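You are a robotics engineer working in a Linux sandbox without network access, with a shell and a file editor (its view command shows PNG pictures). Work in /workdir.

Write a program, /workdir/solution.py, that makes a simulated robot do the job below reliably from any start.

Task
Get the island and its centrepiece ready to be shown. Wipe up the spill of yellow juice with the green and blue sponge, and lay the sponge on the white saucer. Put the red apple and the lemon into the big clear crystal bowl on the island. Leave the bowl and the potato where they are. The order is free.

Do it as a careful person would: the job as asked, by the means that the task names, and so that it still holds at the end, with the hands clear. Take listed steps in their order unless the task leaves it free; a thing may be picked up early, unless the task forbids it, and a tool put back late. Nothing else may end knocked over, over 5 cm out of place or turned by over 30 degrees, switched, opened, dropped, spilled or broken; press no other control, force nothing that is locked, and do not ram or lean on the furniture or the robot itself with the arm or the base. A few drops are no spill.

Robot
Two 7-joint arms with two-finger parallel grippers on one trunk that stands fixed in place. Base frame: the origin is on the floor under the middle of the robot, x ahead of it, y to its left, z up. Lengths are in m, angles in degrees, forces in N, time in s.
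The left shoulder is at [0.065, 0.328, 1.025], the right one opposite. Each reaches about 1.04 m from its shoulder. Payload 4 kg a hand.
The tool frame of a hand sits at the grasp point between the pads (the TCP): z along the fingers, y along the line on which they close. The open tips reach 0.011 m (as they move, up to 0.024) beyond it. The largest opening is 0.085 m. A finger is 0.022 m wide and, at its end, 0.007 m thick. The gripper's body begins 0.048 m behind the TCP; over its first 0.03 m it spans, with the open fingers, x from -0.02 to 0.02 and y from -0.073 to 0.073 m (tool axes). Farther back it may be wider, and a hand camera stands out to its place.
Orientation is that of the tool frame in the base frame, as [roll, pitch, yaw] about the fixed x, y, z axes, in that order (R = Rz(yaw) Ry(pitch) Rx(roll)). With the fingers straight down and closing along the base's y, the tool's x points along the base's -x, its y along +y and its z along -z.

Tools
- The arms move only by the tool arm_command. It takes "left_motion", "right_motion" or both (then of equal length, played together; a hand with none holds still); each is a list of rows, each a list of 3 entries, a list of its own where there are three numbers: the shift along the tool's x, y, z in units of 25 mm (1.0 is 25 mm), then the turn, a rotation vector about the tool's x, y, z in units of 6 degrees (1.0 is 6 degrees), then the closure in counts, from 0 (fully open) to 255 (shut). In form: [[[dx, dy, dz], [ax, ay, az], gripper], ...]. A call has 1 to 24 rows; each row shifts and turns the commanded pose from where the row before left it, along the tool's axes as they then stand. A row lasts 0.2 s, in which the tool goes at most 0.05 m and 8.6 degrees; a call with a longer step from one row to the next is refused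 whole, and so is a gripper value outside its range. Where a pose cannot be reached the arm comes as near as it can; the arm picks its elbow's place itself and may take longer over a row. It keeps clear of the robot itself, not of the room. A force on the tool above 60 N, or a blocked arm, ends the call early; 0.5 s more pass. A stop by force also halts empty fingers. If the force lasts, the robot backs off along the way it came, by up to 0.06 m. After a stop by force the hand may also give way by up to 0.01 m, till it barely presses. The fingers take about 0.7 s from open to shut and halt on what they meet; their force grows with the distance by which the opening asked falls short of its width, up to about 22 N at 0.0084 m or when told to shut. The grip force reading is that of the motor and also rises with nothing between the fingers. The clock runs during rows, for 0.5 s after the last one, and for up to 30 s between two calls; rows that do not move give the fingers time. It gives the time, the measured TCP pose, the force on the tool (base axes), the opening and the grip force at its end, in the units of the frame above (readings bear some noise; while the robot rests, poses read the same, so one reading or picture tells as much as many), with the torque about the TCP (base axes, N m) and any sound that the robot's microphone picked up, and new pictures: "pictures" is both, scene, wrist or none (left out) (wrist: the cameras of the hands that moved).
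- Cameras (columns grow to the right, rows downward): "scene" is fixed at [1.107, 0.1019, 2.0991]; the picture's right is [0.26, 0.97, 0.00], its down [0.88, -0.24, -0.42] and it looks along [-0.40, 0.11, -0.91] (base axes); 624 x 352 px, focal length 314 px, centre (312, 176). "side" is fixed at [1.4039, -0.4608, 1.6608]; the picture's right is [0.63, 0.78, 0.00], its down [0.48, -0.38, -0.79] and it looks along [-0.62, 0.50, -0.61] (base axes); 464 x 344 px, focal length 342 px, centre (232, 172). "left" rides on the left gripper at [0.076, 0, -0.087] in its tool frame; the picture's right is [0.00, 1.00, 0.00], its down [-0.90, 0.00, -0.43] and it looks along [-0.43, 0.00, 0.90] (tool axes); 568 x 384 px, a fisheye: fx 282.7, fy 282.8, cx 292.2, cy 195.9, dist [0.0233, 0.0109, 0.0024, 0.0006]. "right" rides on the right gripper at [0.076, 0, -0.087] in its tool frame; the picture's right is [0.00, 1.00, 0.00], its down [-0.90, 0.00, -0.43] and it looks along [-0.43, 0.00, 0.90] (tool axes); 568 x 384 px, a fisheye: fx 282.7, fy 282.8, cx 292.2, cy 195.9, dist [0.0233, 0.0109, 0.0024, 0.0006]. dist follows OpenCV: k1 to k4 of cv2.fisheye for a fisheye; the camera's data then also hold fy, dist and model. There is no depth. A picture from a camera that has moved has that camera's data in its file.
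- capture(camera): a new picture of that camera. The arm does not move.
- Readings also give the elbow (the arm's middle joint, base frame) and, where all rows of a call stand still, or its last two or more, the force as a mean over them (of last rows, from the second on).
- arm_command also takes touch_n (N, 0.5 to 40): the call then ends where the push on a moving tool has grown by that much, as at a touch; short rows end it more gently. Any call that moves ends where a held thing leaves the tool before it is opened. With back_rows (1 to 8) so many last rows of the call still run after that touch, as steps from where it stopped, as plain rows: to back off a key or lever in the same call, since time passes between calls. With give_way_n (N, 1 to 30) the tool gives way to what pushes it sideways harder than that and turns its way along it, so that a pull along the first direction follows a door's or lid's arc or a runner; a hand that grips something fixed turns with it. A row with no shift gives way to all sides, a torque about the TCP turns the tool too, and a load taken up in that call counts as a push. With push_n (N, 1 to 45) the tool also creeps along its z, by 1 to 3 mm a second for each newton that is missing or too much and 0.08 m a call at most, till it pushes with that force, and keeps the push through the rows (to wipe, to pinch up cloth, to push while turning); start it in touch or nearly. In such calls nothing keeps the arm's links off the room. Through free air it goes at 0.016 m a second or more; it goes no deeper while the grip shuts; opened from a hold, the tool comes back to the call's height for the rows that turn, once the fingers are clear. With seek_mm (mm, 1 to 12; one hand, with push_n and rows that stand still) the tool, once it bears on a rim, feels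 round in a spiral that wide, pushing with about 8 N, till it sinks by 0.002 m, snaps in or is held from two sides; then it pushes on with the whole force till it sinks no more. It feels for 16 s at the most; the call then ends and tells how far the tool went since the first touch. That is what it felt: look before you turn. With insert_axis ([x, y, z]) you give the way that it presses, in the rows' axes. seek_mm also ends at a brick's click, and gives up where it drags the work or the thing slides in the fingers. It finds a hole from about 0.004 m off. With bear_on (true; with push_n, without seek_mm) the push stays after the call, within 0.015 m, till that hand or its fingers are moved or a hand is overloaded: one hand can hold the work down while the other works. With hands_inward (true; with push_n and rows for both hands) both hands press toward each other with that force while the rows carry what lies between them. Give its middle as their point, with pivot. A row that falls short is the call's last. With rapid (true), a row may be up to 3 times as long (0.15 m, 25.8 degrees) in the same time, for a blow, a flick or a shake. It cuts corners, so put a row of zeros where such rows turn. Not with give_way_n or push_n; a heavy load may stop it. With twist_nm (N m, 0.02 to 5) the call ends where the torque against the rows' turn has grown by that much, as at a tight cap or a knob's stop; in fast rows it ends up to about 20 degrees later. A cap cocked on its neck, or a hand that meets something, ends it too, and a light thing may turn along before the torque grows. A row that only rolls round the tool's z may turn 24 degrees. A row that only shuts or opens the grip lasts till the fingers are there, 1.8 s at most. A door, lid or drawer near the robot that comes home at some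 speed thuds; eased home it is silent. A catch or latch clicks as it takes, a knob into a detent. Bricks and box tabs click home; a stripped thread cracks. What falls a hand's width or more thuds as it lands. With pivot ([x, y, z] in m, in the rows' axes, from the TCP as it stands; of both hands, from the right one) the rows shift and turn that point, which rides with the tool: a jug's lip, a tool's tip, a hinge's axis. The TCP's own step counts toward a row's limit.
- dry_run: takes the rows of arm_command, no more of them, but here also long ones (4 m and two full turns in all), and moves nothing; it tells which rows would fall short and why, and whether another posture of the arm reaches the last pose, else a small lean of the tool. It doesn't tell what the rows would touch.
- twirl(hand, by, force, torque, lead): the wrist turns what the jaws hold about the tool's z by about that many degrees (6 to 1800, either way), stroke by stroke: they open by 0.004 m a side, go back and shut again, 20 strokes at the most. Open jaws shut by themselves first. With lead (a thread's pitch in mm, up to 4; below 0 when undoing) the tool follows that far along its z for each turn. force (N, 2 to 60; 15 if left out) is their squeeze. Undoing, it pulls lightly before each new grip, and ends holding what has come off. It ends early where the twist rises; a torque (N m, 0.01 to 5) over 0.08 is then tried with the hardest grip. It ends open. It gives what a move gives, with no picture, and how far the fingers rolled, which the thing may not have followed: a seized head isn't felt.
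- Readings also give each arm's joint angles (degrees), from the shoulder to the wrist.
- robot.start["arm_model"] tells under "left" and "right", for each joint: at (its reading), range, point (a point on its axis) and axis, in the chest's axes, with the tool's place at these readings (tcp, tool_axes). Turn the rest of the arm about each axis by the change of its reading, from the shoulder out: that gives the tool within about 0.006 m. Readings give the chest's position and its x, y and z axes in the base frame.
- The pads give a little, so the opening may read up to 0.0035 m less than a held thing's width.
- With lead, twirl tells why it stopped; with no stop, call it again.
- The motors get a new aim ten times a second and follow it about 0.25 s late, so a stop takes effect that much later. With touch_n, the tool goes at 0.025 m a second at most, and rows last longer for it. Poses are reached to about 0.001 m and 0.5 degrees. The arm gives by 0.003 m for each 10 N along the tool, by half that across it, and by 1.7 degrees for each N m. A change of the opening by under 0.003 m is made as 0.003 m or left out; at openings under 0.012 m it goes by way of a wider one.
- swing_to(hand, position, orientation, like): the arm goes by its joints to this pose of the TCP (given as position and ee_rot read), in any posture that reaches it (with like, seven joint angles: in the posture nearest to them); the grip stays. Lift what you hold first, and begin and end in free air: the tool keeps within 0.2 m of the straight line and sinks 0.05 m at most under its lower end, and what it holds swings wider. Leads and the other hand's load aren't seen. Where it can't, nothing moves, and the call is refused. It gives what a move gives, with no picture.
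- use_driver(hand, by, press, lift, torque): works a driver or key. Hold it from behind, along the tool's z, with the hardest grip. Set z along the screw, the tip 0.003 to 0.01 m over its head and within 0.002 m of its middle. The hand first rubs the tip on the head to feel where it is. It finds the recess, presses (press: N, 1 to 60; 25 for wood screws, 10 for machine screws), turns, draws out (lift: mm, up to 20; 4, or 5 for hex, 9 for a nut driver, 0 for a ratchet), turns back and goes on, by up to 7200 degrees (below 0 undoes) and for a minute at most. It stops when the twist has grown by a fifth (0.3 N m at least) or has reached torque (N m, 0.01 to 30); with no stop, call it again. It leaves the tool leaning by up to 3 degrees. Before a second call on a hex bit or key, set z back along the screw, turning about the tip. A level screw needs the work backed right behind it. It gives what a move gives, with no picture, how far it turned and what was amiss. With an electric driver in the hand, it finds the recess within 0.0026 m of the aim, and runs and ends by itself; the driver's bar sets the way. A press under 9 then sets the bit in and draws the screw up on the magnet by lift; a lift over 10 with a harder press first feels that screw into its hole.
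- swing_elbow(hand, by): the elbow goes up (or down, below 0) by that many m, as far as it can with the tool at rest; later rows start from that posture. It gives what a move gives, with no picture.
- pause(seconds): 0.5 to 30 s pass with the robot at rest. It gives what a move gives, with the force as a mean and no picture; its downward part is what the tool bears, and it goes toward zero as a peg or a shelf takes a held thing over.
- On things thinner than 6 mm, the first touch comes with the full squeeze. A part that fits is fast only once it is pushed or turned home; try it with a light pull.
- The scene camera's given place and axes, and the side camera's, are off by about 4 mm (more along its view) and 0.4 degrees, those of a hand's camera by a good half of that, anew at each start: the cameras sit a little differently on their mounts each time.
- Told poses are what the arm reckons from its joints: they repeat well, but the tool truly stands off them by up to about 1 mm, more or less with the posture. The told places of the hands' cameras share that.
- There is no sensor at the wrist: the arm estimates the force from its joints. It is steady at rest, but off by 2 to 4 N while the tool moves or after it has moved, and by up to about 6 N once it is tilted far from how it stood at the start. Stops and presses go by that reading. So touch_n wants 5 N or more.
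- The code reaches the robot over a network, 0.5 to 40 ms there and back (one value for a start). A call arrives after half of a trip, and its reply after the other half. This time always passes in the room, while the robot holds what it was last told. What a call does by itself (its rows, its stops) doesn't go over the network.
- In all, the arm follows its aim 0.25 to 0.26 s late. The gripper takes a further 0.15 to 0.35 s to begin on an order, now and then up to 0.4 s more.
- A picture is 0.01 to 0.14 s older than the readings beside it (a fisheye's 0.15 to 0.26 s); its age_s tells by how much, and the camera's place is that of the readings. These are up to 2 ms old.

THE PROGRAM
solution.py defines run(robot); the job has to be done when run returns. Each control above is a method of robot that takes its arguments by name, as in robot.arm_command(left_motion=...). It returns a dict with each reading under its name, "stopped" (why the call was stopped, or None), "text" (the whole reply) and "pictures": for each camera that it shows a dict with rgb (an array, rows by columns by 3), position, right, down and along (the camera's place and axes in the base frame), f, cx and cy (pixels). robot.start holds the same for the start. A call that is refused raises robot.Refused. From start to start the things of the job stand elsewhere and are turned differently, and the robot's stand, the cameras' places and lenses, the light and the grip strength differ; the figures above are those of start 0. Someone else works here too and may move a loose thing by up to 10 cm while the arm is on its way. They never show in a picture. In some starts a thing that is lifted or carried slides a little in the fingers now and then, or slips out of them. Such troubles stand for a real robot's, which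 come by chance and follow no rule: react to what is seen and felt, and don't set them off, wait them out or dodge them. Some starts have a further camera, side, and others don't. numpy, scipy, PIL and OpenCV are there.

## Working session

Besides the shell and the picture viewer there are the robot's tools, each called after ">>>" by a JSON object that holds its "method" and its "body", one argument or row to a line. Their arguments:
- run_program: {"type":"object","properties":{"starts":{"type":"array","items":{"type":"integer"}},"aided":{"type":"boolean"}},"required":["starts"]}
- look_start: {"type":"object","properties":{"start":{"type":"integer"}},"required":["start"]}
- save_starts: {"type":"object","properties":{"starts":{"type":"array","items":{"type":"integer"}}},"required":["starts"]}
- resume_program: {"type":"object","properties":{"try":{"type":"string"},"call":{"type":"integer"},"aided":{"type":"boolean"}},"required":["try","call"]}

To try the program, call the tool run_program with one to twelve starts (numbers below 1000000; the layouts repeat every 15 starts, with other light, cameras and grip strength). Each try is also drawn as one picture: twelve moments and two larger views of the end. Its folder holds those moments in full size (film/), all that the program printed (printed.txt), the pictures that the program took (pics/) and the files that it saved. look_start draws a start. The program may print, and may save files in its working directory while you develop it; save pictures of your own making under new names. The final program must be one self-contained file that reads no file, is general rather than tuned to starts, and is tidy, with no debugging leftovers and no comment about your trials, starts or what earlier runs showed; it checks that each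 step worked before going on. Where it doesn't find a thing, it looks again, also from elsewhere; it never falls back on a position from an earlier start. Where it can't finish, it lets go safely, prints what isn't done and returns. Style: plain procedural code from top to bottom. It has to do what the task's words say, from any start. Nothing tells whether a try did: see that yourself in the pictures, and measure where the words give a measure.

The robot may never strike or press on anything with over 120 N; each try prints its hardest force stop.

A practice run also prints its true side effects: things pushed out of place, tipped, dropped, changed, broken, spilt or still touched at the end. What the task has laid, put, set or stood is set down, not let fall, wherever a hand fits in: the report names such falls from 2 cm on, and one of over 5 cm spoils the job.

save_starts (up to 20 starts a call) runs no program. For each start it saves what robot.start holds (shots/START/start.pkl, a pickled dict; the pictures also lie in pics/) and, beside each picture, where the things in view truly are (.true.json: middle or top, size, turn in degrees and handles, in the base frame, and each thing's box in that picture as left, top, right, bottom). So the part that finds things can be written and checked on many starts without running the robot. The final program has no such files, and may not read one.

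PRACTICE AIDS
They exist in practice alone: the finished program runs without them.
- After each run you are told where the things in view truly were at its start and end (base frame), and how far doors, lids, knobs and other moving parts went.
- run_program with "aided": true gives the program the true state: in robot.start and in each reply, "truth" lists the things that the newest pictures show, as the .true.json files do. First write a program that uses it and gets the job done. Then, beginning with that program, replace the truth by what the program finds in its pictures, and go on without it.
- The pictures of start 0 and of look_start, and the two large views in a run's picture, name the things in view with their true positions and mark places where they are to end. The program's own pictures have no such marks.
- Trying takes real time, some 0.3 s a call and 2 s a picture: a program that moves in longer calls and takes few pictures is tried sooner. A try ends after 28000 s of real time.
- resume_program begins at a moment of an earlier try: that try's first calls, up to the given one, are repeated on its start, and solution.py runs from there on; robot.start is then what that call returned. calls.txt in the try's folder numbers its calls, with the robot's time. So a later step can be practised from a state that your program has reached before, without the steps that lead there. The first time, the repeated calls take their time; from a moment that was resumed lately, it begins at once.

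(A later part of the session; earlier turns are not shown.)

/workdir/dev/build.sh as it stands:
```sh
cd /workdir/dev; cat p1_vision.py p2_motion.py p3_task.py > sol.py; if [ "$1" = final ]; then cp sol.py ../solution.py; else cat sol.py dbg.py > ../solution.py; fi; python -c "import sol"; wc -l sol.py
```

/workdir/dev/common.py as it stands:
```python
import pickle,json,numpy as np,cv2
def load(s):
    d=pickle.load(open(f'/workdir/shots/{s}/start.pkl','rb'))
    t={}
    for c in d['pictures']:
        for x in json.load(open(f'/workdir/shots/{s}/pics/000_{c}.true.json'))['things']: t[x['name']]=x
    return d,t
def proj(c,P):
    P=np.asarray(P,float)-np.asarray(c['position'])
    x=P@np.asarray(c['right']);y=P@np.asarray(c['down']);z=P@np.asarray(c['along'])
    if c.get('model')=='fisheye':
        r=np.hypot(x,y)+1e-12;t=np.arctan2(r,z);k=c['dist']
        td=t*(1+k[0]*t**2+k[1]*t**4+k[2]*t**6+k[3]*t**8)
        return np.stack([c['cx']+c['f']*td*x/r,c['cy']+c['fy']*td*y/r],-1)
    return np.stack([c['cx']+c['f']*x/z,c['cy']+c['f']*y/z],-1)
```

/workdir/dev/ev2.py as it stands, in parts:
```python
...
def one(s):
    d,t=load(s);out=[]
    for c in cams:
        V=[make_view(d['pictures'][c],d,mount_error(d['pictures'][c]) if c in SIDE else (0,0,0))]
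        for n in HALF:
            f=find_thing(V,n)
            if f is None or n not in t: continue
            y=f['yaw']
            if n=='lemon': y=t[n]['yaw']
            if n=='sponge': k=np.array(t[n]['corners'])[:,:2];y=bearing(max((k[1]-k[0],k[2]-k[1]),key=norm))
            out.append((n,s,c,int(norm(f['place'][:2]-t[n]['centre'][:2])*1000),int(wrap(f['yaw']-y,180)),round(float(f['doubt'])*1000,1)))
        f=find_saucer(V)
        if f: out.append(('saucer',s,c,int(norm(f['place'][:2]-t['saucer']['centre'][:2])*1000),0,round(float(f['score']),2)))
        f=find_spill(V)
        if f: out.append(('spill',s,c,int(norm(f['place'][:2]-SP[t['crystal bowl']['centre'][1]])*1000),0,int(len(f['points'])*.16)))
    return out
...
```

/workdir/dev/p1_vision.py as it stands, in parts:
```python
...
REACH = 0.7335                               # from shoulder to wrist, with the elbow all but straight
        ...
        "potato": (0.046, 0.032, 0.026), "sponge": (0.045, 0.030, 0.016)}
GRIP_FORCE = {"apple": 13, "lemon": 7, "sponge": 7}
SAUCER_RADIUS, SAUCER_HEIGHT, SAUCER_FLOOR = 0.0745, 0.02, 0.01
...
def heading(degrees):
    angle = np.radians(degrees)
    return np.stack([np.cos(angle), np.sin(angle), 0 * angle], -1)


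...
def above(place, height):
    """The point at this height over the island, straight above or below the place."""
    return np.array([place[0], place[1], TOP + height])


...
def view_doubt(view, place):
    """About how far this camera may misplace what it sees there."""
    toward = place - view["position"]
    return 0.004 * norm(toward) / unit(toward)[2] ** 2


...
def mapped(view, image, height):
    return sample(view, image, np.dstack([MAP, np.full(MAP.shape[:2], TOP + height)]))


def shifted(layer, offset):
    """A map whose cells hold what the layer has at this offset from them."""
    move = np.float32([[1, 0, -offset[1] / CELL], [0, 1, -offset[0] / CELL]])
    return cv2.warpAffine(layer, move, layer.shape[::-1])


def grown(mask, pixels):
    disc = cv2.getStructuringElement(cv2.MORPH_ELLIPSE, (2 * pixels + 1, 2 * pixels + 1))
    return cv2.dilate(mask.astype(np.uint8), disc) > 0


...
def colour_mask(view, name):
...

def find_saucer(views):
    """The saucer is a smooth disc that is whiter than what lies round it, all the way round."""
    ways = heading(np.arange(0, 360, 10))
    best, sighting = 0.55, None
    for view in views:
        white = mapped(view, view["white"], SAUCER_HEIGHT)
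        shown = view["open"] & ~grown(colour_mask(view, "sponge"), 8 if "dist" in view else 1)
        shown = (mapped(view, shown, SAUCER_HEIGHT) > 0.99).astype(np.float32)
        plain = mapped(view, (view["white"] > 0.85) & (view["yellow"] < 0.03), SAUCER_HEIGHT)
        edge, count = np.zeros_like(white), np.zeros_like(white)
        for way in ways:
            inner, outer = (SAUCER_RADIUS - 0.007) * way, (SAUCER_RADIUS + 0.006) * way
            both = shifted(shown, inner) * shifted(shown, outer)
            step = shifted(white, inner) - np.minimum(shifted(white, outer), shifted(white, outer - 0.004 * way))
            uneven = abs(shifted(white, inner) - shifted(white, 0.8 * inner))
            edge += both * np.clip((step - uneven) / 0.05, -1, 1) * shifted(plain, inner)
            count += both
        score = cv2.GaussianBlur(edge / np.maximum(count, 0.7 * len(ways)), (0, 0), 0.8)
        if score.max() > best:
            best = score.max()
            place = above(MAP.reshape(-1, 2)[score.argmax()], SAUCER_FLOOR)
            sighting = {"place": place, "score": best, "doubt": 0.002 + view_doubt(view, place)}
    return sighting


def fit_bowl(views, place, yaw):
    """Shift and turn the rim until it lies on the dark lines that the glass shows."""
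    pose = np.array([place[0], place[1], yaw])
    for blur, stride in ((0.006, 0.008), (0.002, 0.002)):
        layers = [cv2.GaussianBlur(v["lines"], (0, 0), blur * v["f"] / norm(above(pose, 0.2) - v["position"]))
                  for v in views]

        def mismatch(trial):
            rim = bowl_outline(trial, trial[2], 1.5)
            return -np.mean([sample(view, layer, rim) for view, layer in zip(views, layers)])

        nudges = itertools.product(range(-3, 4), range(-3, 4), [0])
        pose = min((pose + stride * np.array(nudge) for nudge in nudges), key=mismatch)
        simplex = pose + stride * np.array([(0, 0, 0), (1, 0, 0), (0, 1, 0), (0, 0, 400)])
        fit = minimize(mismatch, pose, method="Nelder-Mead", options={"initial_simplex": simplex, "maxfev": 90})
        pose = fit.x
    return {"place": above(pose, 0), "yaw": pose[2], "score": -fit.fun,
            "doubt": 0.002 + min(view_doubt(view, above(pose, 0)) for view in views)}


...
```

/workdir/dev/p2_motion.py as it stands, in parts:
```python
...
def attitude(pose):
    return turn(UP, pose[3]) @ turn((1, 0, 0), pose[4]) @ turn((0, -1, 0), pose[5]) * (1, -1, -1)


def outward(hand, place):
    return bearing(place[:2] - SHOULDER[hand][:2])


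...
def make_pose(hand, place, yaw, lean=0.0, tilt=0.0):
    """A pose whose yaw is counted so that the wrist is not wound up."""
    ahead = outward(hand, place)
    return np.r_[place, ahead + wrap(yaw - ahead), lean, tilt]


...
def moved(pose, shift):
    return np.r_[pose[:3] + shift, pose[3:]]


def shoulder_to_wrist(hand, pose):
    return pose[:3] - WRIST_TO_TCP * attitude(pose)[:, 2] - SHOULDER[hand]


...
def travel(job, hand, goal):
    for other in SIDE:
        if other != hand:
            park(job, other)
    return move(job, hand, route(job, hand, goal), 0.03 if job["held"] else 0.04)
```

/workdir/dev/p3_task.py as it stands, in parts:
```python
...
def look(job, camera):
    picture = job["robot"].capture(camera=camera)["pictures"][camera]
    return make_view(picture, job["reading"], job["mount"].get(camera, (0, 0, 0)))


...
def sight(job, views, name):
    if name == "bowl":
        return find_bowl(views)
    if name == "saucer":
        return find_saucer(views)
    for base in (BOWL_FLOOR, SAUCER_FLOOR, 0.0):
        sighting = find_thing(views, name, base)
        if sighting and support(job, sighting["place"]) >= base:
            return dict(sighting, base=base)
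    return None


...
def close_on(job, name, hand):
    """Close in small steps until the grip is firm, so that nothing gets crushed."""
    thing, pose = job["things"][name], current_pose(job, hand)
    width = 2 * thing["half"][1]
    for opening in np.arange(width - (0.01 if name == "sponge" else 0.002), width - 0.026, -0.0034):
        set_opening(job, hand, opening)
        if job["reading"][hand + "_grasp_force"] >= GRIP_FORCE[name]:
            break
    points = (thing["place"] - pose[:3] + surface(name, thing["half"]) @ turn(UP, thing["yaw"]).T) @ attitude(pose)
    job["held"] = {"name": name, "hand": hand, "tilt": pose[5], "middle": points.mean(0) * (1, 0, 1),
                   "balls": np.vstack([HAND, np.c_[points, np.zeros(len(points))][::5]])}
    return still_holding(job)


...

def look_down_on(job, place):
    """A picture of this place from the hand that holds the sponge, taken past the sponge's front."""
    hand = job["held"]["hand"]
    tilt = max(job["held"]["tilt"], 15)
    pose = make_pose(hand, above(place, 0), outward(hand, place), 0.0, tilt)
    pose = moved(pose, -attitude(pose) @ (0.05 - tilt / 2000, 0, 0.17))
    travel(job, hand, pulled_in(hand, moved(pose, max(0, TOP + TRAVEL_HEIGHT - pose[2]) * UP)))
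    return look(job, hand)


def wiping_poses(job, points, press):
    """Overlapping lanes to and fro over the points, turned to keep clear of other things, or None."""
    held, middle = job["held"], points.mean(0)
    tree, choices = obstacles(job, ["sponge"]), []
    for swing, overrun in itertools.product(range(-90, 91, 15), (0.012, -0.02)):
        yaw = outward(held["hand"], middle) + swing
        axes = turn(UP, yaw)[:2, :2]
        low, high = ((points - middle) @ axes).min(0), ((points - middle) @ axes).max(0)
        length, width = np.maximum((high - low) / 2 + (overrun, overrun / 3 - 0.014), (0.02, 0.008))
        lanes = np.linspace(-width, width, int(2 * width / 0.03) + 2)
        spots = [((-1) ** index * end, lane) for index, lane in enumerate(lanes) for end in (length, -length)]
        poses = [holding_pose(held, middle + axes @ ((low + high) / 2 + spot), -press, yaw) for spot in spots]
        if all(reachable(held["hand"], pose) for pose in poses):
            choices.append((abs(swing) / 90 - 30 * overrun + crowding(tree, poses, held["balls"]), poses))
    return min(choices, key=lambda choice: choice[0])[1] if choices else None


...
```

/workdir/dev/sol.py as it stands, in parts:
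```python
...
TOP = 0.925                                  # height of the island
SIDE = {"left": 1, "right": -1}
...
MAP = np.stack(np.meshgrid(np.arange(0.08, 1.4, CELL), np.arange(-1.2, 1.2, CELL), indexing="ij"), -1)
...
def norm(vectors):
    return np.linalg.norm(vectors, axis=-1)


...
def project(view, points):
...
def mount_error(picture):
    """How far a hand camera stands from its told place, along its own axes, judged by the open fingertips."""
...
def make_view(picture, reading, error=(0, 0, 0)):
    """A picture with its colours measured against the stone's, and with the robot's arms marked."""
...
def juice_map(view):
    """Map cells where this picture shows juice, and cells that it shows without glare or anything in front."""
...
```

```bash
cd /workdir; cat > dev/lg.sh <<'E'
# usage: lg.sh rundir [width]  compact log
sed -E "s/ q \[[^]]*\]//; s/'(cry|pot)': \[[^]]*\],? ?//g; s/'//g; s/, /,/g; s/ \([0-9.]+s\)//; s/stopped in row [0-9]+ \([a-z]+ hand\): //; s/the force on the tool changed.*/touch/; s/arm_c //; s/([^0-9])0\./\1./g" $1/printed.txt | grep -v "sight \[potato" | cut -c1-${2:-150}
E
sh dev/lg.sh runs/008_start3 | head -150
```

```text
cameras [scene,right,left,side]
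  #1 swing l n0 g  t8.5 [.126,.704,1.15] [80.0,.0,-.0] F [.5,.6,.0] w .0853 .1 
  #2 swing r n0 g  t17.9 [.126,-.704,1.15] [-80.0,-.0,.0] F [-.5,-.4,-.8] w .0853 .1 
  #3 capture scene {spo: [.501,-.518,.941],sau: [.325,-.739,.935],app: [.267,-.195,.958],lem: [.574,-.046,.953]}
  #4 capture side {spo: [.501,-.518,.941],sau: [.325,-.739,.935],app: [.267,-.195,.958],lem: [.574,-.046,.953]}
    sight [bowl] -> {place: [.9508,-.3768,.925],yaw: 168.9145,score: .4711,doubt: .0073}
    sight [saucer] -> {place: [.324,-.732,.935],score: .932,doubt: .0335}
    sight [lemon] -> {place: [.5748,-.058,.9535],yaw: 27.36,doubt: .0079,base: .0}
    sight [apple] -> {place: [.27,-.2032,.9575],yaw: -56.3245,doubt: .0116,base: .0}
    sight [sponge] -> {place: [.4993,-.527,.941],yaw: 32.6856,doubt: .0096,base: .0}
find_spill [] -> {place: [.3942,-.4062,.925],points: arr(359,2)}
survey [] -> None
choose_grasp [lemon] -> [right,[.5748,-.058,.9555,27.36,.0,.0]]
  #5 r n24 g0  t26.3 [.597,-.253,1.074] [8.0,.0,.0] F [.5,-.4,-1.9] w .0853 .1 
  #6 r n9 g0  t28.6 [.575,-.058,1.058] [27.0,.0,-.0] F [-2.0,-2.0,-1.4] w .0853 .1 
  #7 capture right {spo: [.501,-.518,.941],sau: [.325,-.739,.935],app: [.267,-.195,.958],lem: [.574,-.046,.953]}
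    sight [lemon] -> {place: [.5727,-.0476,.9535],yaw: 41.2323,doubt: .0027,base: .0}
choose_grasp [lemon] -> [right,[.5727,-.0476,.9555,41.2323,.0,.0]]
  #8 r n5 g0 T t31.8 [.572,-.047,1.005] [41.0,-.0,.0] F [-.4,.4,-1.2] w .0853 .1 
  #9 capture right {spo: [.501,-.518,.941],sau: [.325,-.739,.935],app: [.267,-.195,.958],lem: [.574,-.046,.953]}
    sight [lemon] -> {place: [.5733,-.0472,.9535],yaw: 44.2077,doubt: .0029,base: .0}
choose_grasp [lemon] -> [right,[.5733,-.0472,.9555,44.2077,.0,.0]]
  #10 r n5 g0 T t34.7 [.573,-.048,.956] [44.0,.0,-.0] F [-1.7,-.4,-.2] w .0853 .1 
  #11 capture right {spo: [.501,-.518,.941],sau: [.325,-.739,.935],app: [.267,-.195,.958],lem: [.574,-.046,.953]}
    sight [lemon] -> {place: [.5739,-.0461,.9535],yaw: 41.6946,doubt: .0045,base: .0}
reach_round [lemon,right] -> True
  #12 r n2 g87  t36.2 [.573,-.047,.956] [44.0,-.0,.0] F [-1.6,-.5,.3] w .0568 1.5 
  #13 r n2 g97  t38.1 [.573,-.048,.957] [44.0,-.0,.0] F [-1.5,-.7,2.2] w .0552 9.6 
close_on [lemon,right] -> True
  #14 r n6 g97  t39.8 [.574,-.047,1.016] [44.0,-.0,.0] F [-.9,-.6,-2.2] w .0548 9.5 
pick_up [lemon] -> True
  #15 r n21 g97  t44.5 [.682,-.362,1.234] [-3.0,.0,55.0] F [-1.1,-.8,-1.7] w .0552 9.6 
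  #16 capture right {spo: [.501,-.518,.941],sau: [.325,-.739,.935],app: [.267,-.195,.958],lem: [.686,-.362,1.234],}
refit_bowl [] -> True
    bowl now {place: [.9499,-.3723,.925],yaw: 168.4195,score: .3226,doubt: .0051}
lowest_pose [] -> [.9804,-.3747,.9956,-4.1377,1.3667,43.7662]
  #17 r n14 g97  t49.1 [.934,-.361,1.235] [-4.0,1.0,55.0] F [-1.8,-1.6,-1.2] w .0552 9.8 
  #18 capture right {spo: [.501,-.518,.941],sau: [.325,-.739,.935],app: [.267,-.195,.958],lem: [.938,-.36,1.234]}
refit_bowl [] -> True
    bowl now {place: [.9501,-.3722,.925],yaw: 168.6216,score: .1968,doubt: .0037}
lowest_pose [] -> [.9806,-.3744,.9956,-3.9764,1.3672,43.815]
  #19 r n2 g97  t51.2 [.935,-.361,1.235] [-4.0,2.0,55.0] F [-1.1,-.6,-1.6] w .0552 9.5 
  #20 r n24 g97 T t61.9 [.98,-.376,.997] [-4.0,1.0,44.0] F [.2,-1.3,.1] w .0552 9.5 
  #21 r n2 g48  t63.2 [.98,-.374,.996] [-4.0,1.0,44.0] F [.0,-.9,.2] w .0692 .0 
  #22 r n23 g48  t68.5 [.936,-.36,1.236] [-4.0,1.0,55.0] F [-.5,-1.1,.0] w .0692 .0 
  #23 capture right {spo: [.501,-.518,.941],sau: [.325,-.739,.935],app: [.267,-.195,.958],lem: [.992,-.383,.99]}
    sight [lemon] -> {place: [.99,-.3833,.9885],yaw: 169.4124,doubt: .0028,base: .035}
  #24 r n10 g48  t71.5 [.681,-.362,1.234] [-3.0,.0,55.0] F [-.8,-1.0,.3] w .0692 .0 
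put_in_bowl [] -> True
handle [lemon] -> True
choose_grasp [apple] -> [right,[.27,-.2032,.9595,33.6755,.0,.0]]
  #25 r n2 g0  t73.0 [.681,-.362,1.234] [-3.0,.0,55.0] F [-.5,-1.1,1.0] w .0853 .0 
  #26 r n18 g0  t77.1 [.27,-.206,1.059] [34.0,-.0,-.0] F [.9,-.4,-.4] w .0853 .0 
  #27 capture right {spo: [.501,-.518,.941],sau: [.325,-.739,.935],app: [.267,-.195,.958],lem: [.992,-.383,.99]}
    sight [apple] -> {place: [.2659,-.1951,.9575],yaw: 131.1007,doubt: .0019,base: .0}
choose_grasp [apple] -> [right,[.2659,-.1951,.9595,41.1007,.0,.0]]
  #28 r n5 g0 T t80.1 [.266,-.195,1.01] [41.0,-.0,-.0] F [-.7,-1.2,-.8] w .0853 .1 
  #29 capture right {spo: [.501,-.518,.941],sau: [.325,-.739,.935],app: [.267,-.195,.958],lem: [.992,-.383,.99]}
    sight [apple] -> {place: [.2666,-.1953,.9575],yaw: 43.7993,doubt: .0022,base: .0}
choose_grasp [apple] -> [right,[.2666,-.1953,.9595,43.7993,.0,.0]]
  #30 r n5 g0 T t83.1 [.266,-.195,.959] [44.0,.0,.0] F [-1.5,-.6,-.5] w .0853 .0 
  #31 capture right {spo: [.501,-.518,.941],sau: [.325,-.739,.935],app: [.267,-.195,.958],lem: [.992,-.383,.99]}
    sight [apple] -> {place: [.2668,-.1945,.9575],yaw: 105.1264,doubt: .0033,base: .0}
reach_round [apple,right] -> True
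  #32 r n2 g39  t84.5 [.267,-.195,.959] [44.0,.0,.0] F [-.4,-1.6,-.2] w .0732 2.4 
  #33 r n2 g49  t85.9 [.267,-.195,.959] [44.0,-.0,.0] F [-1.3,-.4,.1] w .0724 19.2 
close_on [apple,right] -> True
  #34 r n6 g49  t87.6 [.266,-.195,1.019] [44.0,.0,.0] F [-.7,-1.1,-3.8] w .0724 18.4 
pick_up [apple] -> True
  #35 r n23 g49  t92.7 [.682,-.359,1.233] [-3.0,.0,55.0] F [-1.8,-.9,-2.1] w .0724 19.0 
  #36 capture right {spo: [.501,-.518,.941],sau: [.325,-.739,.935],app: [.683,-.359,1.232],lem: [.992,-.383,.99],}
refit_bowl [] -> True
    bowl now {place: [.9497,-.3722,.925],yaw: 168.3702,score: .289,doubt: .0051}
lowest_pose [] -> [.9582,-.3344,1.0122,-32.4871,33.7037,26.8164]
  #37 r n13 g49  t97.1 [.914,-.334,1.235] [-32.0,34.0,42.0] F [-.9,.6,-2.0] w .0724 18.9 
  #38 capture right {spo: [.501,-.518,.941],sau: [.325,-.739,.935],app: [.915,-.334,1.234],lem: [.992,-.383,.99]}
refit_bowl [] -> True
    bowl now {place: [.9498,-.3721,.925],yaw: 168.5896,score: .2187,doubt: .0037}
lowest_pose [] -> [.9583,-.3344,1.0121,-32.133,33.6473,26.96]
  #39 r n2 g49  t99.3 [.914,-.335,1.235] [-32.0,34.0,42.0] F [.4,-.4,-2.4] w .0724 18.9 
  #40 r n24 g49 T t110.0 [.957,-.333,1.014] [-32.0,34.0,27.0] F [-1.2,-1.6,-3.7] w .0724 19.0 
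  #41 r n2 g0  t112.1 [.958,-.333,1.013] [-32.0,34.0,27.0] F [-.6,-.3,.4] w .0853 .1 
  #42 r n23 g0  t117.2 [.915,-.334,1.236] [-32.0,34.0,41.0] F [-.7,.0,-.2] w .0853 .0 
  #43 capture right {spo: [.501,-.518,.941],sau: [.325,-.739,.935],app: [.965,-.333,.994],lem: [.988,-.395,.99]}
    sight [lemon] -> {place: [.9867,-.3995,.9885],yaw: 12.38,doubt: .003,base: .035}
    sight [apple] -> {place: [.9673,-.3356,.9925],yaw: 131.8433,doubt: .0036,base: .035}
  #44 r n11 g0  t120.3 [.681,-.359,1.233] [-3.0,-.0,55.0] F [-1.0,-1.6,.2] w .0853 .1 
put_in_bowl [] -> True
handle [apple] -> True
choose_grasp [sponge] -> [right,[.4993,-.527,.957,32.6856,.0,.0]]
  #45 r n17 g0  t124.4 [.5,-.528,1.057] [33.0,.0,.0] F [-.5,-.2,-1.4] w .0853 .1 
  #46 capture right {spo: [.501,-.518,.941],sau: [.325,-.739,.935],app: [.965,-.333,.994],lem: [.988,-.395,.99],}
    sight [sponge] -> {place: [.5013,-.518,.941],yaw: 32.566,doubt: .0037,base: .0}
choose_grasp [sponge] -> [right,[.5013,-.518,.957,32.566,.0,.0]]
  #47 r n5 g0 T t127.4 [.501,-.518,1.007] [33.0,-.0,-.0] F [-1.6,-.7,-.2] w .0853 .0 
  #48 capture right {spo: [.501,-.518,.941],sau: [.325,-.739,.935],app: [.965,-.333,.994],lem: [.988,-.395,.99],}
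    sight [sponge] -> {place: [.5019,-.5176,.941],yaw: 33.3491,doubt: .0035,base: .0}
choose_grasp [sponge] -> [right,[.5019,-.5176,.957,33.3491,.0,.0]]
  #49 r n5 g0 T t130.4 [.502,-.518,.957] [33.0,-.0,-.0] F [-1.0,-.7,-.2] w .0853 .2 
  #50 capture right {spo: [.501,-.518,.941],sau: [.325,-.739,.935],app: [.965,-.333,.994],lem: [.988,-.395,.99],}
    sight [sponge] -> {place: [.5027,-.517,.941],yaw: 31.1636,doubt: .0046,base: .0}
reach_round [sponge,right] -> True
  #51 r n2 g105  t132.3 [.502,-.518,.96] [33.0,-.0,.0] F [-1.0,-.8,1.6] w .0504 5.5 
  #52 r n2 g115  t133.6 [.503,-.518,.96] [33.0,-.0,-.0] F [-1.4,-.4,2.5] w .046 6.9 
  #53 r n2 g125  t135.1 [.503,-.518,.96] [34.0,-.0,-.0] F [-1.2,-.3,3.5] w .044 7.0 
close_on [sponge,right] -> True
  #54 r n6 g125  t136.8 [.502,-.518,1.018] [34.0,-.0,-.0] F [-1.0,-.4,-2.6] w .0436 5.5 
pick_up [sponge] -> True
  #55 r n14 g125  t140.2 [.312,-.386,1.078] [-13.0,.0,15.0] F [-.7,-1.6,-.5] w .0436 5.4 
  #56 capture right {spo: [.317,-.387,1.054],sau: [.325,-.739,.935],app: [.965,-.333,.994],lem: [.988,-.395,.99],}
find_spill [] -> {place: [.4043,-.406,.925],points: arr(274,2)}
wiping_poses [] -> [[.4449,-.4481,.9544,-12.4457,.0,-.1],[.3579,-.4289,.9544,-12.4457,.0,-.1],[.3626,-.4077,.9544,-12.4457,.0,-.1]]
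  #57 r n12 g125  t143.3 [.444,-.448,.98] [-13.0,.0,-.0] F [-.7,-1.1,-1.3] w .0436 5.5 
  #58 r n7 g125  t145.7 [.445,-.449,.957] [-13.0,-.0,.0] F [-.3,-1.4,6.3] w .0452 7.7 
  #59 r n24 g125  t151.1 [.372,-.368,.955] [-12.0,-.0,-.0] F [-1.6,-5.5,6.0] w .0452 7.8 
  #60 r n7 g125  t153.0 [.457,-.385,.954] [-12.0,.0,-.0] F [-5.8,.4,6.7] w .0452 7.4 
  #61 r n4 g125  t154.3 [.458,-.385,.982] [-12.0,.0,-.0] F [-.3,-.4,-1.6] w .0444 5.5 
  #62 r n12 g125  t157.2 [.322,-.387,1.078] [-13.0,.0,15.0] F [-.2,-1.5,-2.5] w .0444 5.2 
  #63 capture right {spo: [.326,-.388,1.055],sau: [.325,-.739,.935],app: [.965,-.333,.994],lem: [.988,-.395,.99],}
wipe [] -> True
  #64 r n17 g125  t161.3 [.277,-.661,1.078] [-57.0,-.0,15.0] F [-1.3,.4,-1.3] w .0444 5.5 
  #65 capture right {spo: [.28,-.665,1.056],sau: [.325,-.739,.935],app: [.965,-.333,.994],lem: [.988,-.395,.99],}
    sight [saucer] -> {place: [.324,-.74,.935],score: .8987,doubt: .003}
  #66 r n9 g125  t164.0 [.323,-.739,1.038] [-57.0,.0,-.0] F [.0,-1.7,-1.3] w .0444 5.7 
  #67 capture right {spo: [.323,-.737,1.015],sau: [.325,-.739,.935],app: [.965,-.333,.994],lem: [.988,-.395,.99],}
    sight [saucer] -> None
  #68 r n19 g125 T t168.7 [.323,-.739,.968] [-57.0,.0,-.0] F [-1.2,-.2,2.7] w .0448 7.7 
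  #69 r n2 g42  t170.0 [.323,-.739,.966] [-57.0,.0,-.0] F [-.8,-.6,.3] w .0708 .0 
  #70 r n10 g42  t172.5 [.323,-.739,1.088] [-57.0,.0,-.0] F [.5,-.8,-1.7] w .0708 .0 
  #71 capture right {spo: [.323,-.737,.952],sau: [.325,-.739,.935],app: [.965,-.333,.994],lem: [.988,-.395,.99],}
    sight [saucer] -> {place: [.324,-.744,.935],score: .5918,doubt: .0031}
    sight [sponge] -> {place: [.3222,-.7384,.951],yaw: 121.793,doubt: .0039,base: .01}
set_down [] -> True
lay_on_saucer [] -> True
handle [sponge] -> True
choose_grasp [sponge] -> [right,[.3222,-.7384,.967,-58.207,.0,.0]]
  #72 r n2 g0  t174.4 [.323,-.739,1.088] [-57.0,.0,-.0] F [.5,-.8,-1.9] w .0853 .1 
  #73 r n6 g0  t176.1 [.322,-.738,1.066] [-59.0,-.0,.0] F [-2.0,-.2,-.7] w .0853 .0 
  #74 capture right {spo: [.323,-.737,.952],sau: [.325,-.739,.935],app: [.965,-.333,.994],lem: [.988,-.395,.99],}
    sight [sponge] -> {place: [.3224,-.7386,.951],yaw: 122.6905,doubt: .0039,base: .01}
choose_grasp [sponge] -> [right,[.3224,-.7386,.967,-57.3095,.0,.0]]
  #75 r n5 g0 T t179.1 [.322,-.739,1.016] [-58.0,.0,-.0] F [-.3,.0,-.3] w .0853 .0 
  #76 capture right {spo: [.323,-.737,.952],sau: [.325,-.739,.935],app: [.965,-.333,.994],lem: [.988,-.395,.99],}
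    sight [sponge] -> {place: [.3229,-.7393,.951],yaw: 121.7047,doubt: .0039,base: .01}
choose_grasp [sponge] -> [right,[.3229,-.7393,.967,-58.2953,.0,.0]]
  #77 r n5 g0 T t182.0 [.322,-.739,.968] [-58.0,.0,-.0] F [-.7,-.2,-1.0] w .0853 .0 
  #78 capture right {spo: [.323,-.737,.952],sau: [.325,-.739,.935],app: [.965,-.333,.994],lem: [.988,-.395,.99],}
    sight [sponge] -> {place: [.3233,-.7396,.951],yaw: 120.2912,doubt: .0052,base: .01}
reach_round [sponge,right] -> True
  #79 r n2 g105  t183.9 [.322,-.739,.968] [-58.0,.0,-.0] F [-.7,.5,.1] w .05 4.3 
```

View /workdir/runs/008_start3/film.png

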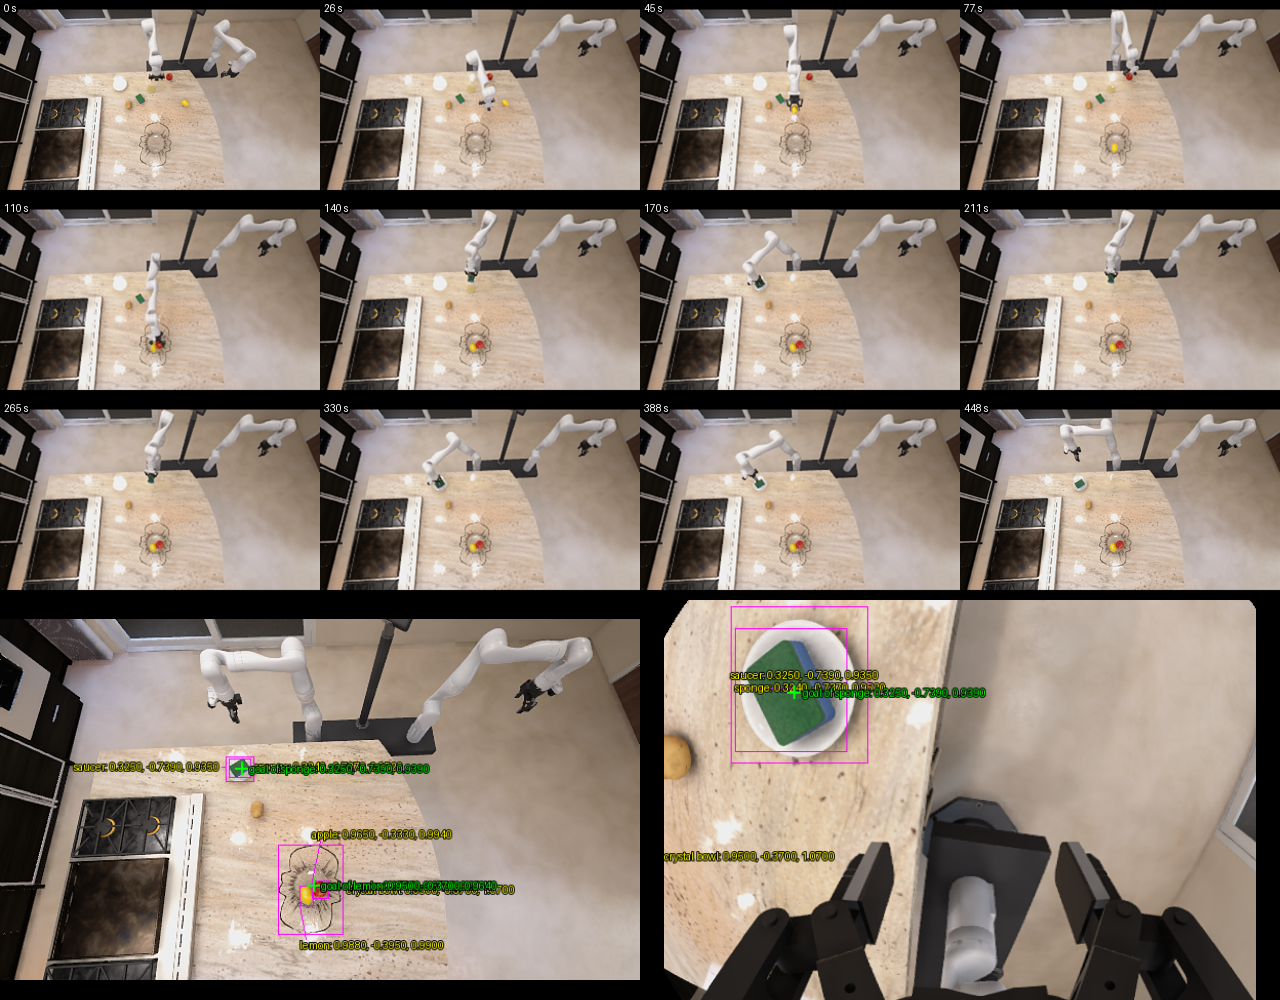

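```bash
cd /workdir/dev; cat > rv.py <<'E'
import json,glob,sys
from sol import *
def pic(f):
    c=json.load(open(f));c['rgb']=cv2.imread(f[:-4]+'png')[:,:,::-1].copy();c['position']=np.array(c['position']);return c
def view(run,n):
    run=glob.glob(f'/workdir/runs/{run}')[0];f=glob.glob(f'{run}/pics/{n:03d}_*[et].json');f=[x for x in f if 'true' not in x][0];cam=f[:-5].split('_')[-1]
    rd=[json.loads(l) for l in open(run+'/calls.jsonl')][n-1]
    if 'left_position' not in rd: rd=[r for r in map(json.loads,open(run+'/calls.jsonl')) if r['n']<=n and 'left_position' in r][-1]
    return make_view(pic(f),rd,mount_error(pic(f'{run}/pics/000_{cam}.json')) if cam in SIDE else (0,0,0))
def bgr(v): return v['rgb'][:,:,::-1].copy()
def dots(im,v,P,c):
    for u in project(v,P): cv2.circle(im,tuple(np.clip(u,-999,999).astype(int)),1,c,-1)
E
ls ../runs/008_start3 | head; python - <<'E'
from rv import *
ims=[]
for n in (56,63,65,67):
    v=view('008_start3',n);im=bgr(v)
    wet,shown=juice_map(v);off=norm(MAP-(.4043,-.406))
    k=(off<.05)&~shown;print(n,shown[off<.05].mean())
    if n<64: dots(im,v,np.c_[MAP[k],np.full(k.sum(),TOP)],(0,0,255))
    im[v['open']&~v['inner']]//=2
    ims.append(im)
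cv2.imwrite('o.png',np.vstack([np.hstack(ims[:2]),np.hstack(ims[2:])]))
E
```

```text
calls.jsonl
calls.txt
film
film.png
pics
printed.txt
solution.pyTraceback (most recent call last):
  File "<stdin>", line 4, in <module>
  File "/workdir/dev/rv.py", line 6, in view
    run=glob.glob(f'/workdir/runs/{run}')[0];f=glob.glob(f'{run}/pics/{n:03d}_*[et].json');f=[x for x in f if 'true' not in x][0];cam=f[:-5].split('_')[-1]
                                                                                             ~~~~~~~~~~~~~~~~~~~~~~~~~~~~~~~~~^^^
IndexError: list index out of range
```

View /workdir/dev/o.png

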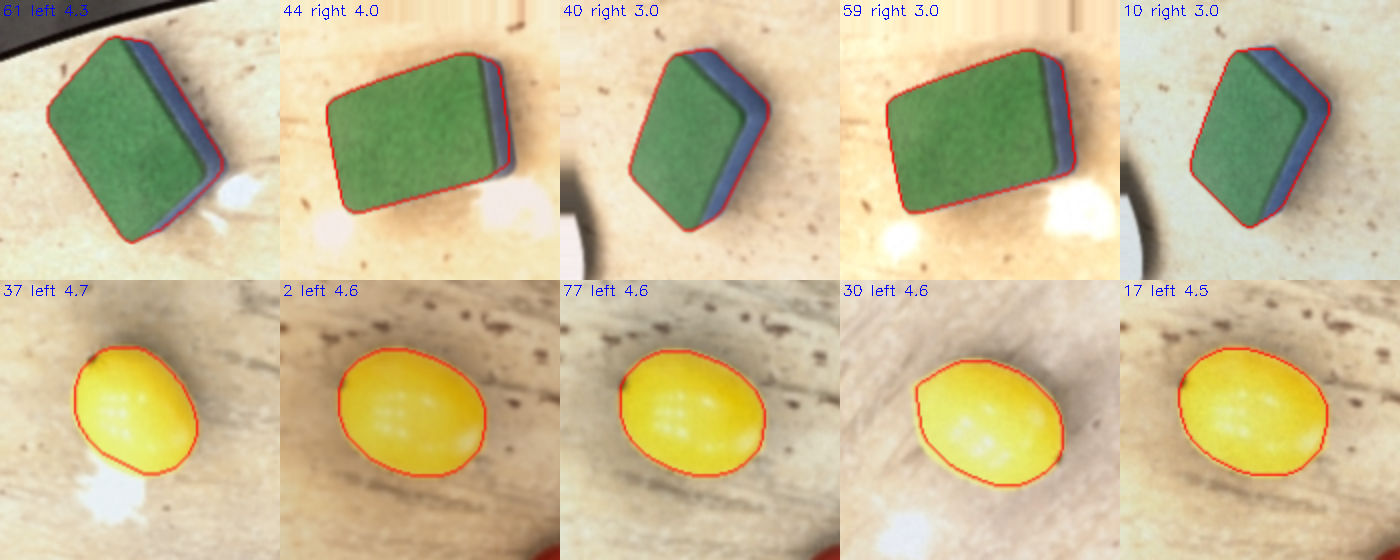

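```bash
cd /workdir; ls runs/008_start3/pics | grep png | tr '\n' ' '; grep -c capture runs/008_start3/calls.txt; grep capture runs/008_start3/calls.txt | cut -d' ' -f1 | tr '\n' ' '
```

```text
000_left.png 000_right.png 000_scene.png 000_side.png 005_scene.png 006_side.png 010_right.png 013_right.png 015_right.png 022_right.png 024_right.png 032_right.png 037_right.png 039_right.png 042_right.png 048_right.png 050_right.png 058_right.png 062_right.png 064_right.png 066_right.png 074_right.png 082_right.png 085_right.png 087_right.png 092_right.png 095_right.png 098_right.png 100_right.png 108_right.png 117_right.png 119_right.png 121_right.png 126_right.png 129_right.png 131_right.png 134_right.png 141_right.png 150_right.png 152_right.png 154_right.png 159_right.png 162_right.png 164_right.png 166_right.png 173_right.png 181_right.png 183_right.png 185_right.png 190_right.png 193_right.png 195_right.png 197_right.png 205_right.png 213_right.png 215_right.png 217_right.png 222_right.png 225_right.png 227_right.png 229_right.png 238_right.png 245_right.png 248_right.png 250_right.png 254_right.png 256_scene.png 257_side.png 64
3 4 7 9 11 16 18 23 27 29 31 36 38 43 46 48 50 56 63 65 67 71 74 76 78 85 92 94 96 100 103 105 107 114 121 123 125 129 132 134 136 142 149 151 153 157 160 162 164 171 178 180 182 186 189 191 193 201 208 210 212 216 218 219 
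```

```bash
cd /workdir/dev; cat > rv.py <<'E'
import json,glob,sys
from sol import *
def pic(f):
    c=json.load(open(f));c['rgb']=cv2.imread(f[:-4]+'png')[:,:,::-1].copy();c['position']=np.array(c['position']);return c
def index(run):
    run=glob.glob(f'/workdir/runs/{run}')[0];L=[json.loads(l) for l in open(run+'/calls.jsonl')]
    F=[f[:-3]+'json' for f in sorted(glob.glob(run+'/pics/*.png')) if '/000_' not in f]
    return run,L,dict(zip([r['n'] for r in L if r['call']=='capture'],F))
def view(run,n):
    run,L,F=index(run);f=F[n];cam=f[:-5].split('_')[-1]
    rd=[r for r in L if r['n']<=n and 'left_position' in r][-1]
    v=make_view(pic(f),rd,mount_error(pic(f'{run}/pics/000_{cam}.json')) if cam in SIDE else (0,0,0));v['reading']=rd;v['cam']=cam;return v
def bgr(v): return v['rgb'][:,:,::-1].copy()
def dots(im,v,P,c):
    for u in project(v,P): cv2.circle(im,tuple(np.clip(u,-999,999).astype(int)),1,c,-1)
def sheet(ims,n,w=568):
    ims=[cv2.resize(i,(w,w*384//568),interpolation=cv2.INTER_AREA) for i in ims]
    while len(ims)%n: ims.append(ims[0]*0)
    cv2.imwrite('/workdir/dev/o.png',np.vstack([np.hstack(ims[i:i+n]) for i in range(0,len(ims),n)]))
E
python - <<'E'
from rv import *
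ims=[]
for n in (56,63,65,67):
    v=view('008_start3',n);im=bgr(v)
    wet,shown=juice_map(v);off=norm(MAP-(.4043,-.406))
    k=(off<.05)&~shown;print(n,shown[off<.05].mean())
    if n<64: dots(im,v,np.c_[MAP[k],np.full(k.sum(),TOP)],(0,0,255))
    im[v['open']&~v['inner']]//=2
    ims.append(im)
sheet(ims,2)
E
```

```text
56 0.8258196721311475
63 0.735655737704918
65 0.006147540983606557
67 0.0
```

View /workdir/dev/o.png

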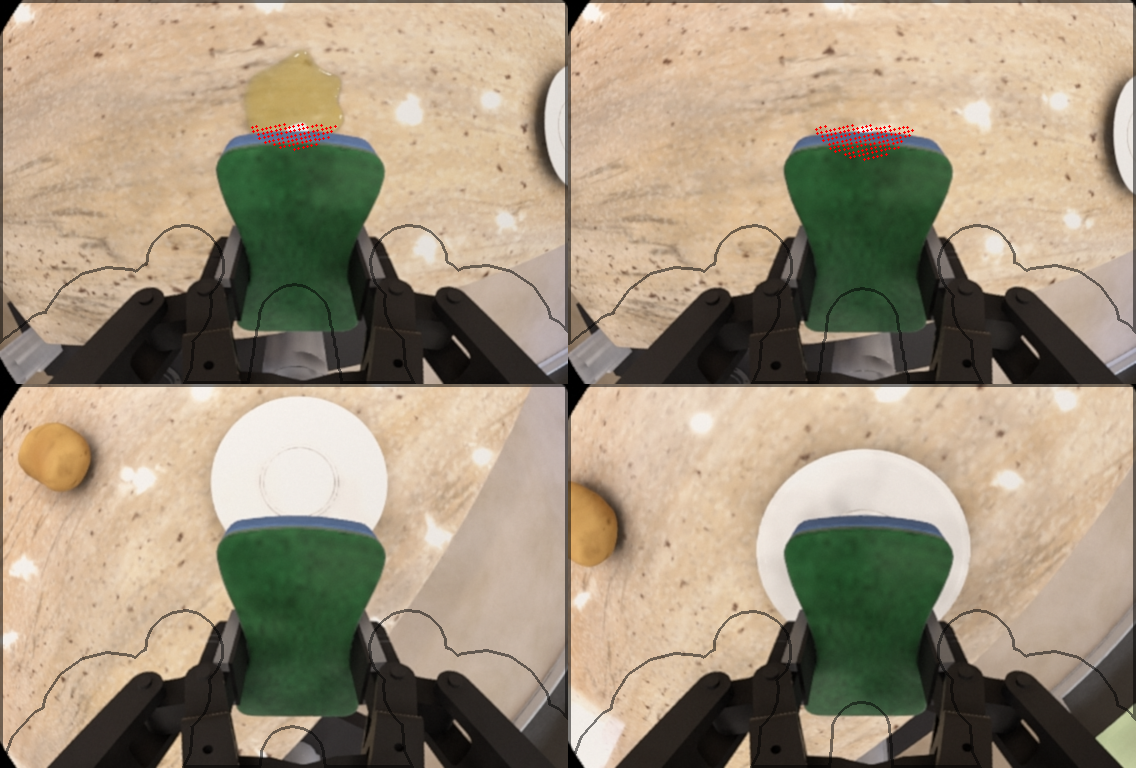

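```bash
cd /workdir/dev; python - <<'E'
s=open('p3_task.py').read()
a=s.index('def look_down_on');b=s.index('def wiping_poses')
s=s[:a]+'''def look_down_on(job, place):
    """A picture of this place from the hand that holds the sponge, taken past the sponge's front."""
    hand = job["held"]["hand"]
    for tilt in range(10, 65, 5):
        pose = make_pose(hand, above(place, 0), outward(hand, place), 0.0, tilt)
        forward, _, along = attitude(pose).T
        pose = moved(pose, -0.072 * forward + (0.15 + 0.072 * forward[2]) * along / along[2])
        if norm(shoulder_to_wrist(hand, pose)) < REACH - 0.01:
            break
    travel(job, hand, pose)
    return look(job, hand)


'''+s[b:]
s=s.replace('width - (0.01 if name == "sponge" else 0.002), width - 0.026','width - (0.016 if name == "sponge" else 0.002), width - 0.024')
open('p3_task.py','w').write(s)
s=open('p1_vision.py').read()
s=s.replace('"sponge": 7}','"sponge": 5}')
s=s.replace('both = shifted(shown, inner) * shifted(shown, outer)','both = shifted(shown, 0.8 * inner) * shifted(shown, outer)')
s=s.replace('np.maximum(count, 0.7 * len(ways))','(0.7 * count + 0.3 * len(ways))').replace('best, sighting = 0.55, None','best, sighting = 0.5, None')
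open('p1_vision.py','w').write(s)
E
sh build.sh; python ev2.py scene,side,left,right "range(0,80,2)" | grep -A0 "^saucer"; python - <<'E'
from rv import *
for n in (3,4,56,63,65,67,71,74,218,219): print(n,find_saucer([view('008_start3',n)]))
E
```

```text
973 sol.py
saucer 113 err pct [ 5. 12.] worst [(4, 'scene', 23, 0, 0.91), (42, 'side', 20, 0, 0.98), (22, 'scene', 19, 0, 0.96), (40, 'scene', 18, 0, 0.99), (20, 'left', 16, 0, 0.53), (42, 'scene', 15, 0, 0.98), (64, 'scene', 15, 0, 0.95)]
3 {'place': array([ 0.32 , -0.748,  0.935]), 'score': np.float32(0.79001915), 'doubt': np.float64(0.009750240142485262)}
4 {'place': array([ 0.324, -0.732,  0.935]), 'score': np.float32(0.9319696), 'doubt': np.float64(0.03352147376182805)}
56 {'place': array([ 0.324, -0.74 ,  0.935]), 'score': np.float32(0.5856451), 'doubt': np.float64(0.007123369462529469)}
63 {'place': array([ 0.324, -0.74 ,  0.935]), 'score': np.float32(0.5755409), 'doubt': np.float64(0.007156157422031107)}
65 {'place': array([ 0.324, -0.74 ,  0.935]), 'score': np.float32(0.8320222), 'doubt': np.float64(0.003023250064470671)}
67 {'place': array([ 0.324, -0.74 ,  0.935]), 'score': np.float32(0.53652686), 'doubt': np.float64(0.00292682033999827)}
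71 {'place': array([ 0.324, -0.74 ,  0.935]), 'score': np.float32(0.5551865), 'doubt': np.float64(0.0030868446012509098)}
74 {'place': array([ 0.324, -0.74 ,  0.935]), 'score': np.float32(0.66127884), 'doubt': np.float64(0.0030098049941092316)}
218 {'place': array([ 0.532, -1.004,  0.935]), 'score': np.float32(0.5150052), 'doubt': np.float64(0.010144753128992339)}
219 None
```

```bash
cd /workdir/dev; python - <<'E'
s=open('p1_vision.py').read()
a=s.index('def find_saucer');b=s.index('def fit_bowl')
s=s[:a]+'''def saucer_scores(view):
    """For each map cell, how well a smooth disc round it stands out as whiter, all the way round."""
    white = mapped(view, view["white"], SAUCER_HEIGHT)
    shown = view["open"] & ~grown(colour_mask(view, "sponge"), 8 if "dist" in view else 1)
    shown = (mapped(view, shown, SAUCER_HEIGHT) > 0.99).astype(np.float32)
    plain = mapped(view, (view["white"] > 0.85) & (view["yellow"] < 0.03), SAUCER_HEIGHT)
    edge, count = np.zeros_like(white), np.zeros_like(white)
    for way in heading(np.arange(0, 360, 10)):
        inner, outer = (SAUCER_RADIUS - 0.007) * way, (SAUCER_RADIUS + 0.006) * way
        both = shifted(shown, 0.8 * inner) * shifted(shown, outer)
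        rim = shifted(white, inner)
        step = rim - np.minimum(shifted(white, outer), shifted(white, outer - 0.004 * way))
        uneven = abs(rim - shifted(white, 0.8 * inner))
        edge += both * np.clip((step - uneven) / 0.05, -1, 1) * shifted(plain, inner)
        count += 0.3 + 0.7 * both
    return cv2.GaussianBlur(edge / count, (0, 0), 0.8)


def find_saucer(views, last_seen=None):
    """The best sighting of the saucer, or None. Where it was last seen, less of its rim will do."""
    best, sighting = 0.62, None
    for view in views:
        scores = saucer_scores(view) + (0.25 * (norm(MAP - last_seen["place"][:2]) < 0.035) if last_seen else 0)
        if scores.max() > best:
            best, place = scores.max(), above(MAP.reshape(-1, 2)[scores.argmax()], SAUCER_FLOOR)
            sighting = {"place": place, "doubt": 0.002 + view_doubt(view, place)}
    return sighting


'''+s[b:]
open('p1_vision.py','w').write(s)
s=open('p3_task.py').read()
s=s.replace('return find_saucer(views)','return find_saucer(views, job["things"].get("saucer"))')
open('p3_task.py','w').write(s)
E
sh build.sh; sed -i "s/round(float(f\['score'\]),2)/0/" ev2.py; cat > ev6.py <<'E'
from common import load
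from sol import *
def one(s):
    d,t=load(s);o=[]
    for c in d['pictures']:
        S=saucer_scores(make_view(d['pictures'][c],d));k=norm(MAP-t['saucer']['centre'][:2])<.05
        o.append((s,c,round(float(S[k].max()),2),round(float(S[~k].max()),2),MAP[~k][S[~k].argmax()].round(2).tolist()))
    return o
if __name__=='__main__':
    from multiprocessing import Pool
    cv2.setNumThreads(1);R=[x for o in Pool(2).imap(one,range(80)) for x in o]
    for c in('scene','side','left','right'):
        L=[r for r in R if r[1]==c];print(c,'true low',[(r[0],r[2]) for r in sorted(L,key=lambda r:r[2])[:8]] if c=='scene' else '','false high',[(r[0],r[3],r[4]) for r in sorted(L,key=lambda r:-r[3])[:6]])
E
python ev6.py
```

```text
977 sol.py
scene true low [(31, 0.71), (3, 0.78), (30, 0.84), (7, 0.85), (46, 0.86), (78, 0.86), (32, 0.87), (21, 0.88)] false high [(68, 0.59, [0.52, -0.98]), (3, 0.58, [0.96, -0.38]), (13, 0.58, [1.08, -0.32]), (58, 0.58, [1.08, -0.31]), (23, 0.57, [0.96, -0.36]), (55, 0.56, [0.96, -0.38])]
side true low  false high [(62, 0.53, [0.09, 0.16]), (24, 0.52, [1.08, -0.33]), (29, 0.51, [0.1, -0.14]), (54, 0.51, [1.38, -0.13]), (53, 0.5, [0.54, -1.07]), (73, 0.5, [1.13, -0.37])]
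left true low  false high [(35, 0.42, [1.12, -0.64]), (7, 0.41, [0.54, -0.14]), (15, 0.41, [1.1, -0.63]), (29, 0.41, [0.73, 0.8]), (33, 0.41, [0.73, 0.8]), (5, 0.4, [1.1, -0.63])]
right true low  false high [(63, 0.49, [0.62, 0.26]), (48, 0.44, [0.61, 0.25]), (29, 0.43, [0.47, -0.51]), (44, 0.43, [0.48, -0.51]), (18, 0.41, [0.73, -0.52]), (64, 0.41, [0.62, 0.26])]
```

```bash
cd /workdir/dev; python - <<'E'
s=open('p1_vision.py').read()
s=s.replace('''    return cv2.GaussianBlur(edge / count, (0, 0), 0.8)
''','''    disc = cv2.getStructuringElement(cv2.MORPH_ELLIPSE, (31, 31)).astype(np.float32)
    area, total, squares = (cv2.filter2D(shown * white ** power, -1, disc) + 1 for power in range(3))
    mottled = np.sqrt(abs(squares * area / total ** 2 - 1))
    return cv2.GaussianBlur(edge / count - 3 * np.maximum(mottled - 0.04, 0), (0, 0), 0.8)
''')
open('p1_vision.py','w').write(s)
E
sh build.sh; python ev6.py; python - <<'E'
from rv import *
for n in (3,4,56,63,65,67,71,74,218,219):
    S=saucer_scores(view('008_start3',n));k=norm(MAP-(.325,-.739))<.05;print(n,S[k].max().round(2),S[~k].max().round(2))
E
```

```text
980 sol.py
scene true low [(31, 0.71), (3, 0.78), (30, 0.84), (7, 0.85), (46, 0.86), (78, 0.86), (32, 0.87), (21, 0.88)] false high [(3, 0.57, [0.96, -0.38]), (23, 0.57, [0.96, -0.36]), (13, 0.55, [1.08, -0.32]), (55, 0.54, [0.96, -0.38]), (47, 0.53, [1.0, 0.18]), (5, 0.52, [1.07, -0.33])]
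side true low  false high [(62, 0.53, [0.09, 0.16]), (29, 0.51, [0.1, -0.14]), (74, 0.5, [0.09, -0.15]), (54, 0.49, [1.38, -0.13]), (71, 0.48, [0.58, -0.51]), (53, 0.47, [0.54, -1.07])]
left true low  false high [(35, 0.42, [1.12, -0.64]), (7, 0.41, [0.54, -0.14]), (15, 0.41, [1.1, -0.63]), (5, 0.4, [1.1, -0.63]), (13, 0.4, [0.25, 0.66]), (22, 0.4, [0.52, -0.18])]
right true low  false high [(63, 0.49, [0.62, 0.26]), (48, 0.44, [0.61, 0.25]), (29, 0.42, [0.47, -0.51]), (64, 0.41, [0.62, 0.26]), (61, 0.38, [0.64, 0.02]), (68, 0.37, [0.72, -0.52])]
3 0.79 0.56
4 0.93 0.28
56 0.59 0.21
63 0.58 0.16
65 0.83 0.35
67 0.54 0.29
71 0.47 0.28
74 0.58 0.31
218 0.44 0.51
219 -0.03 0.29
```

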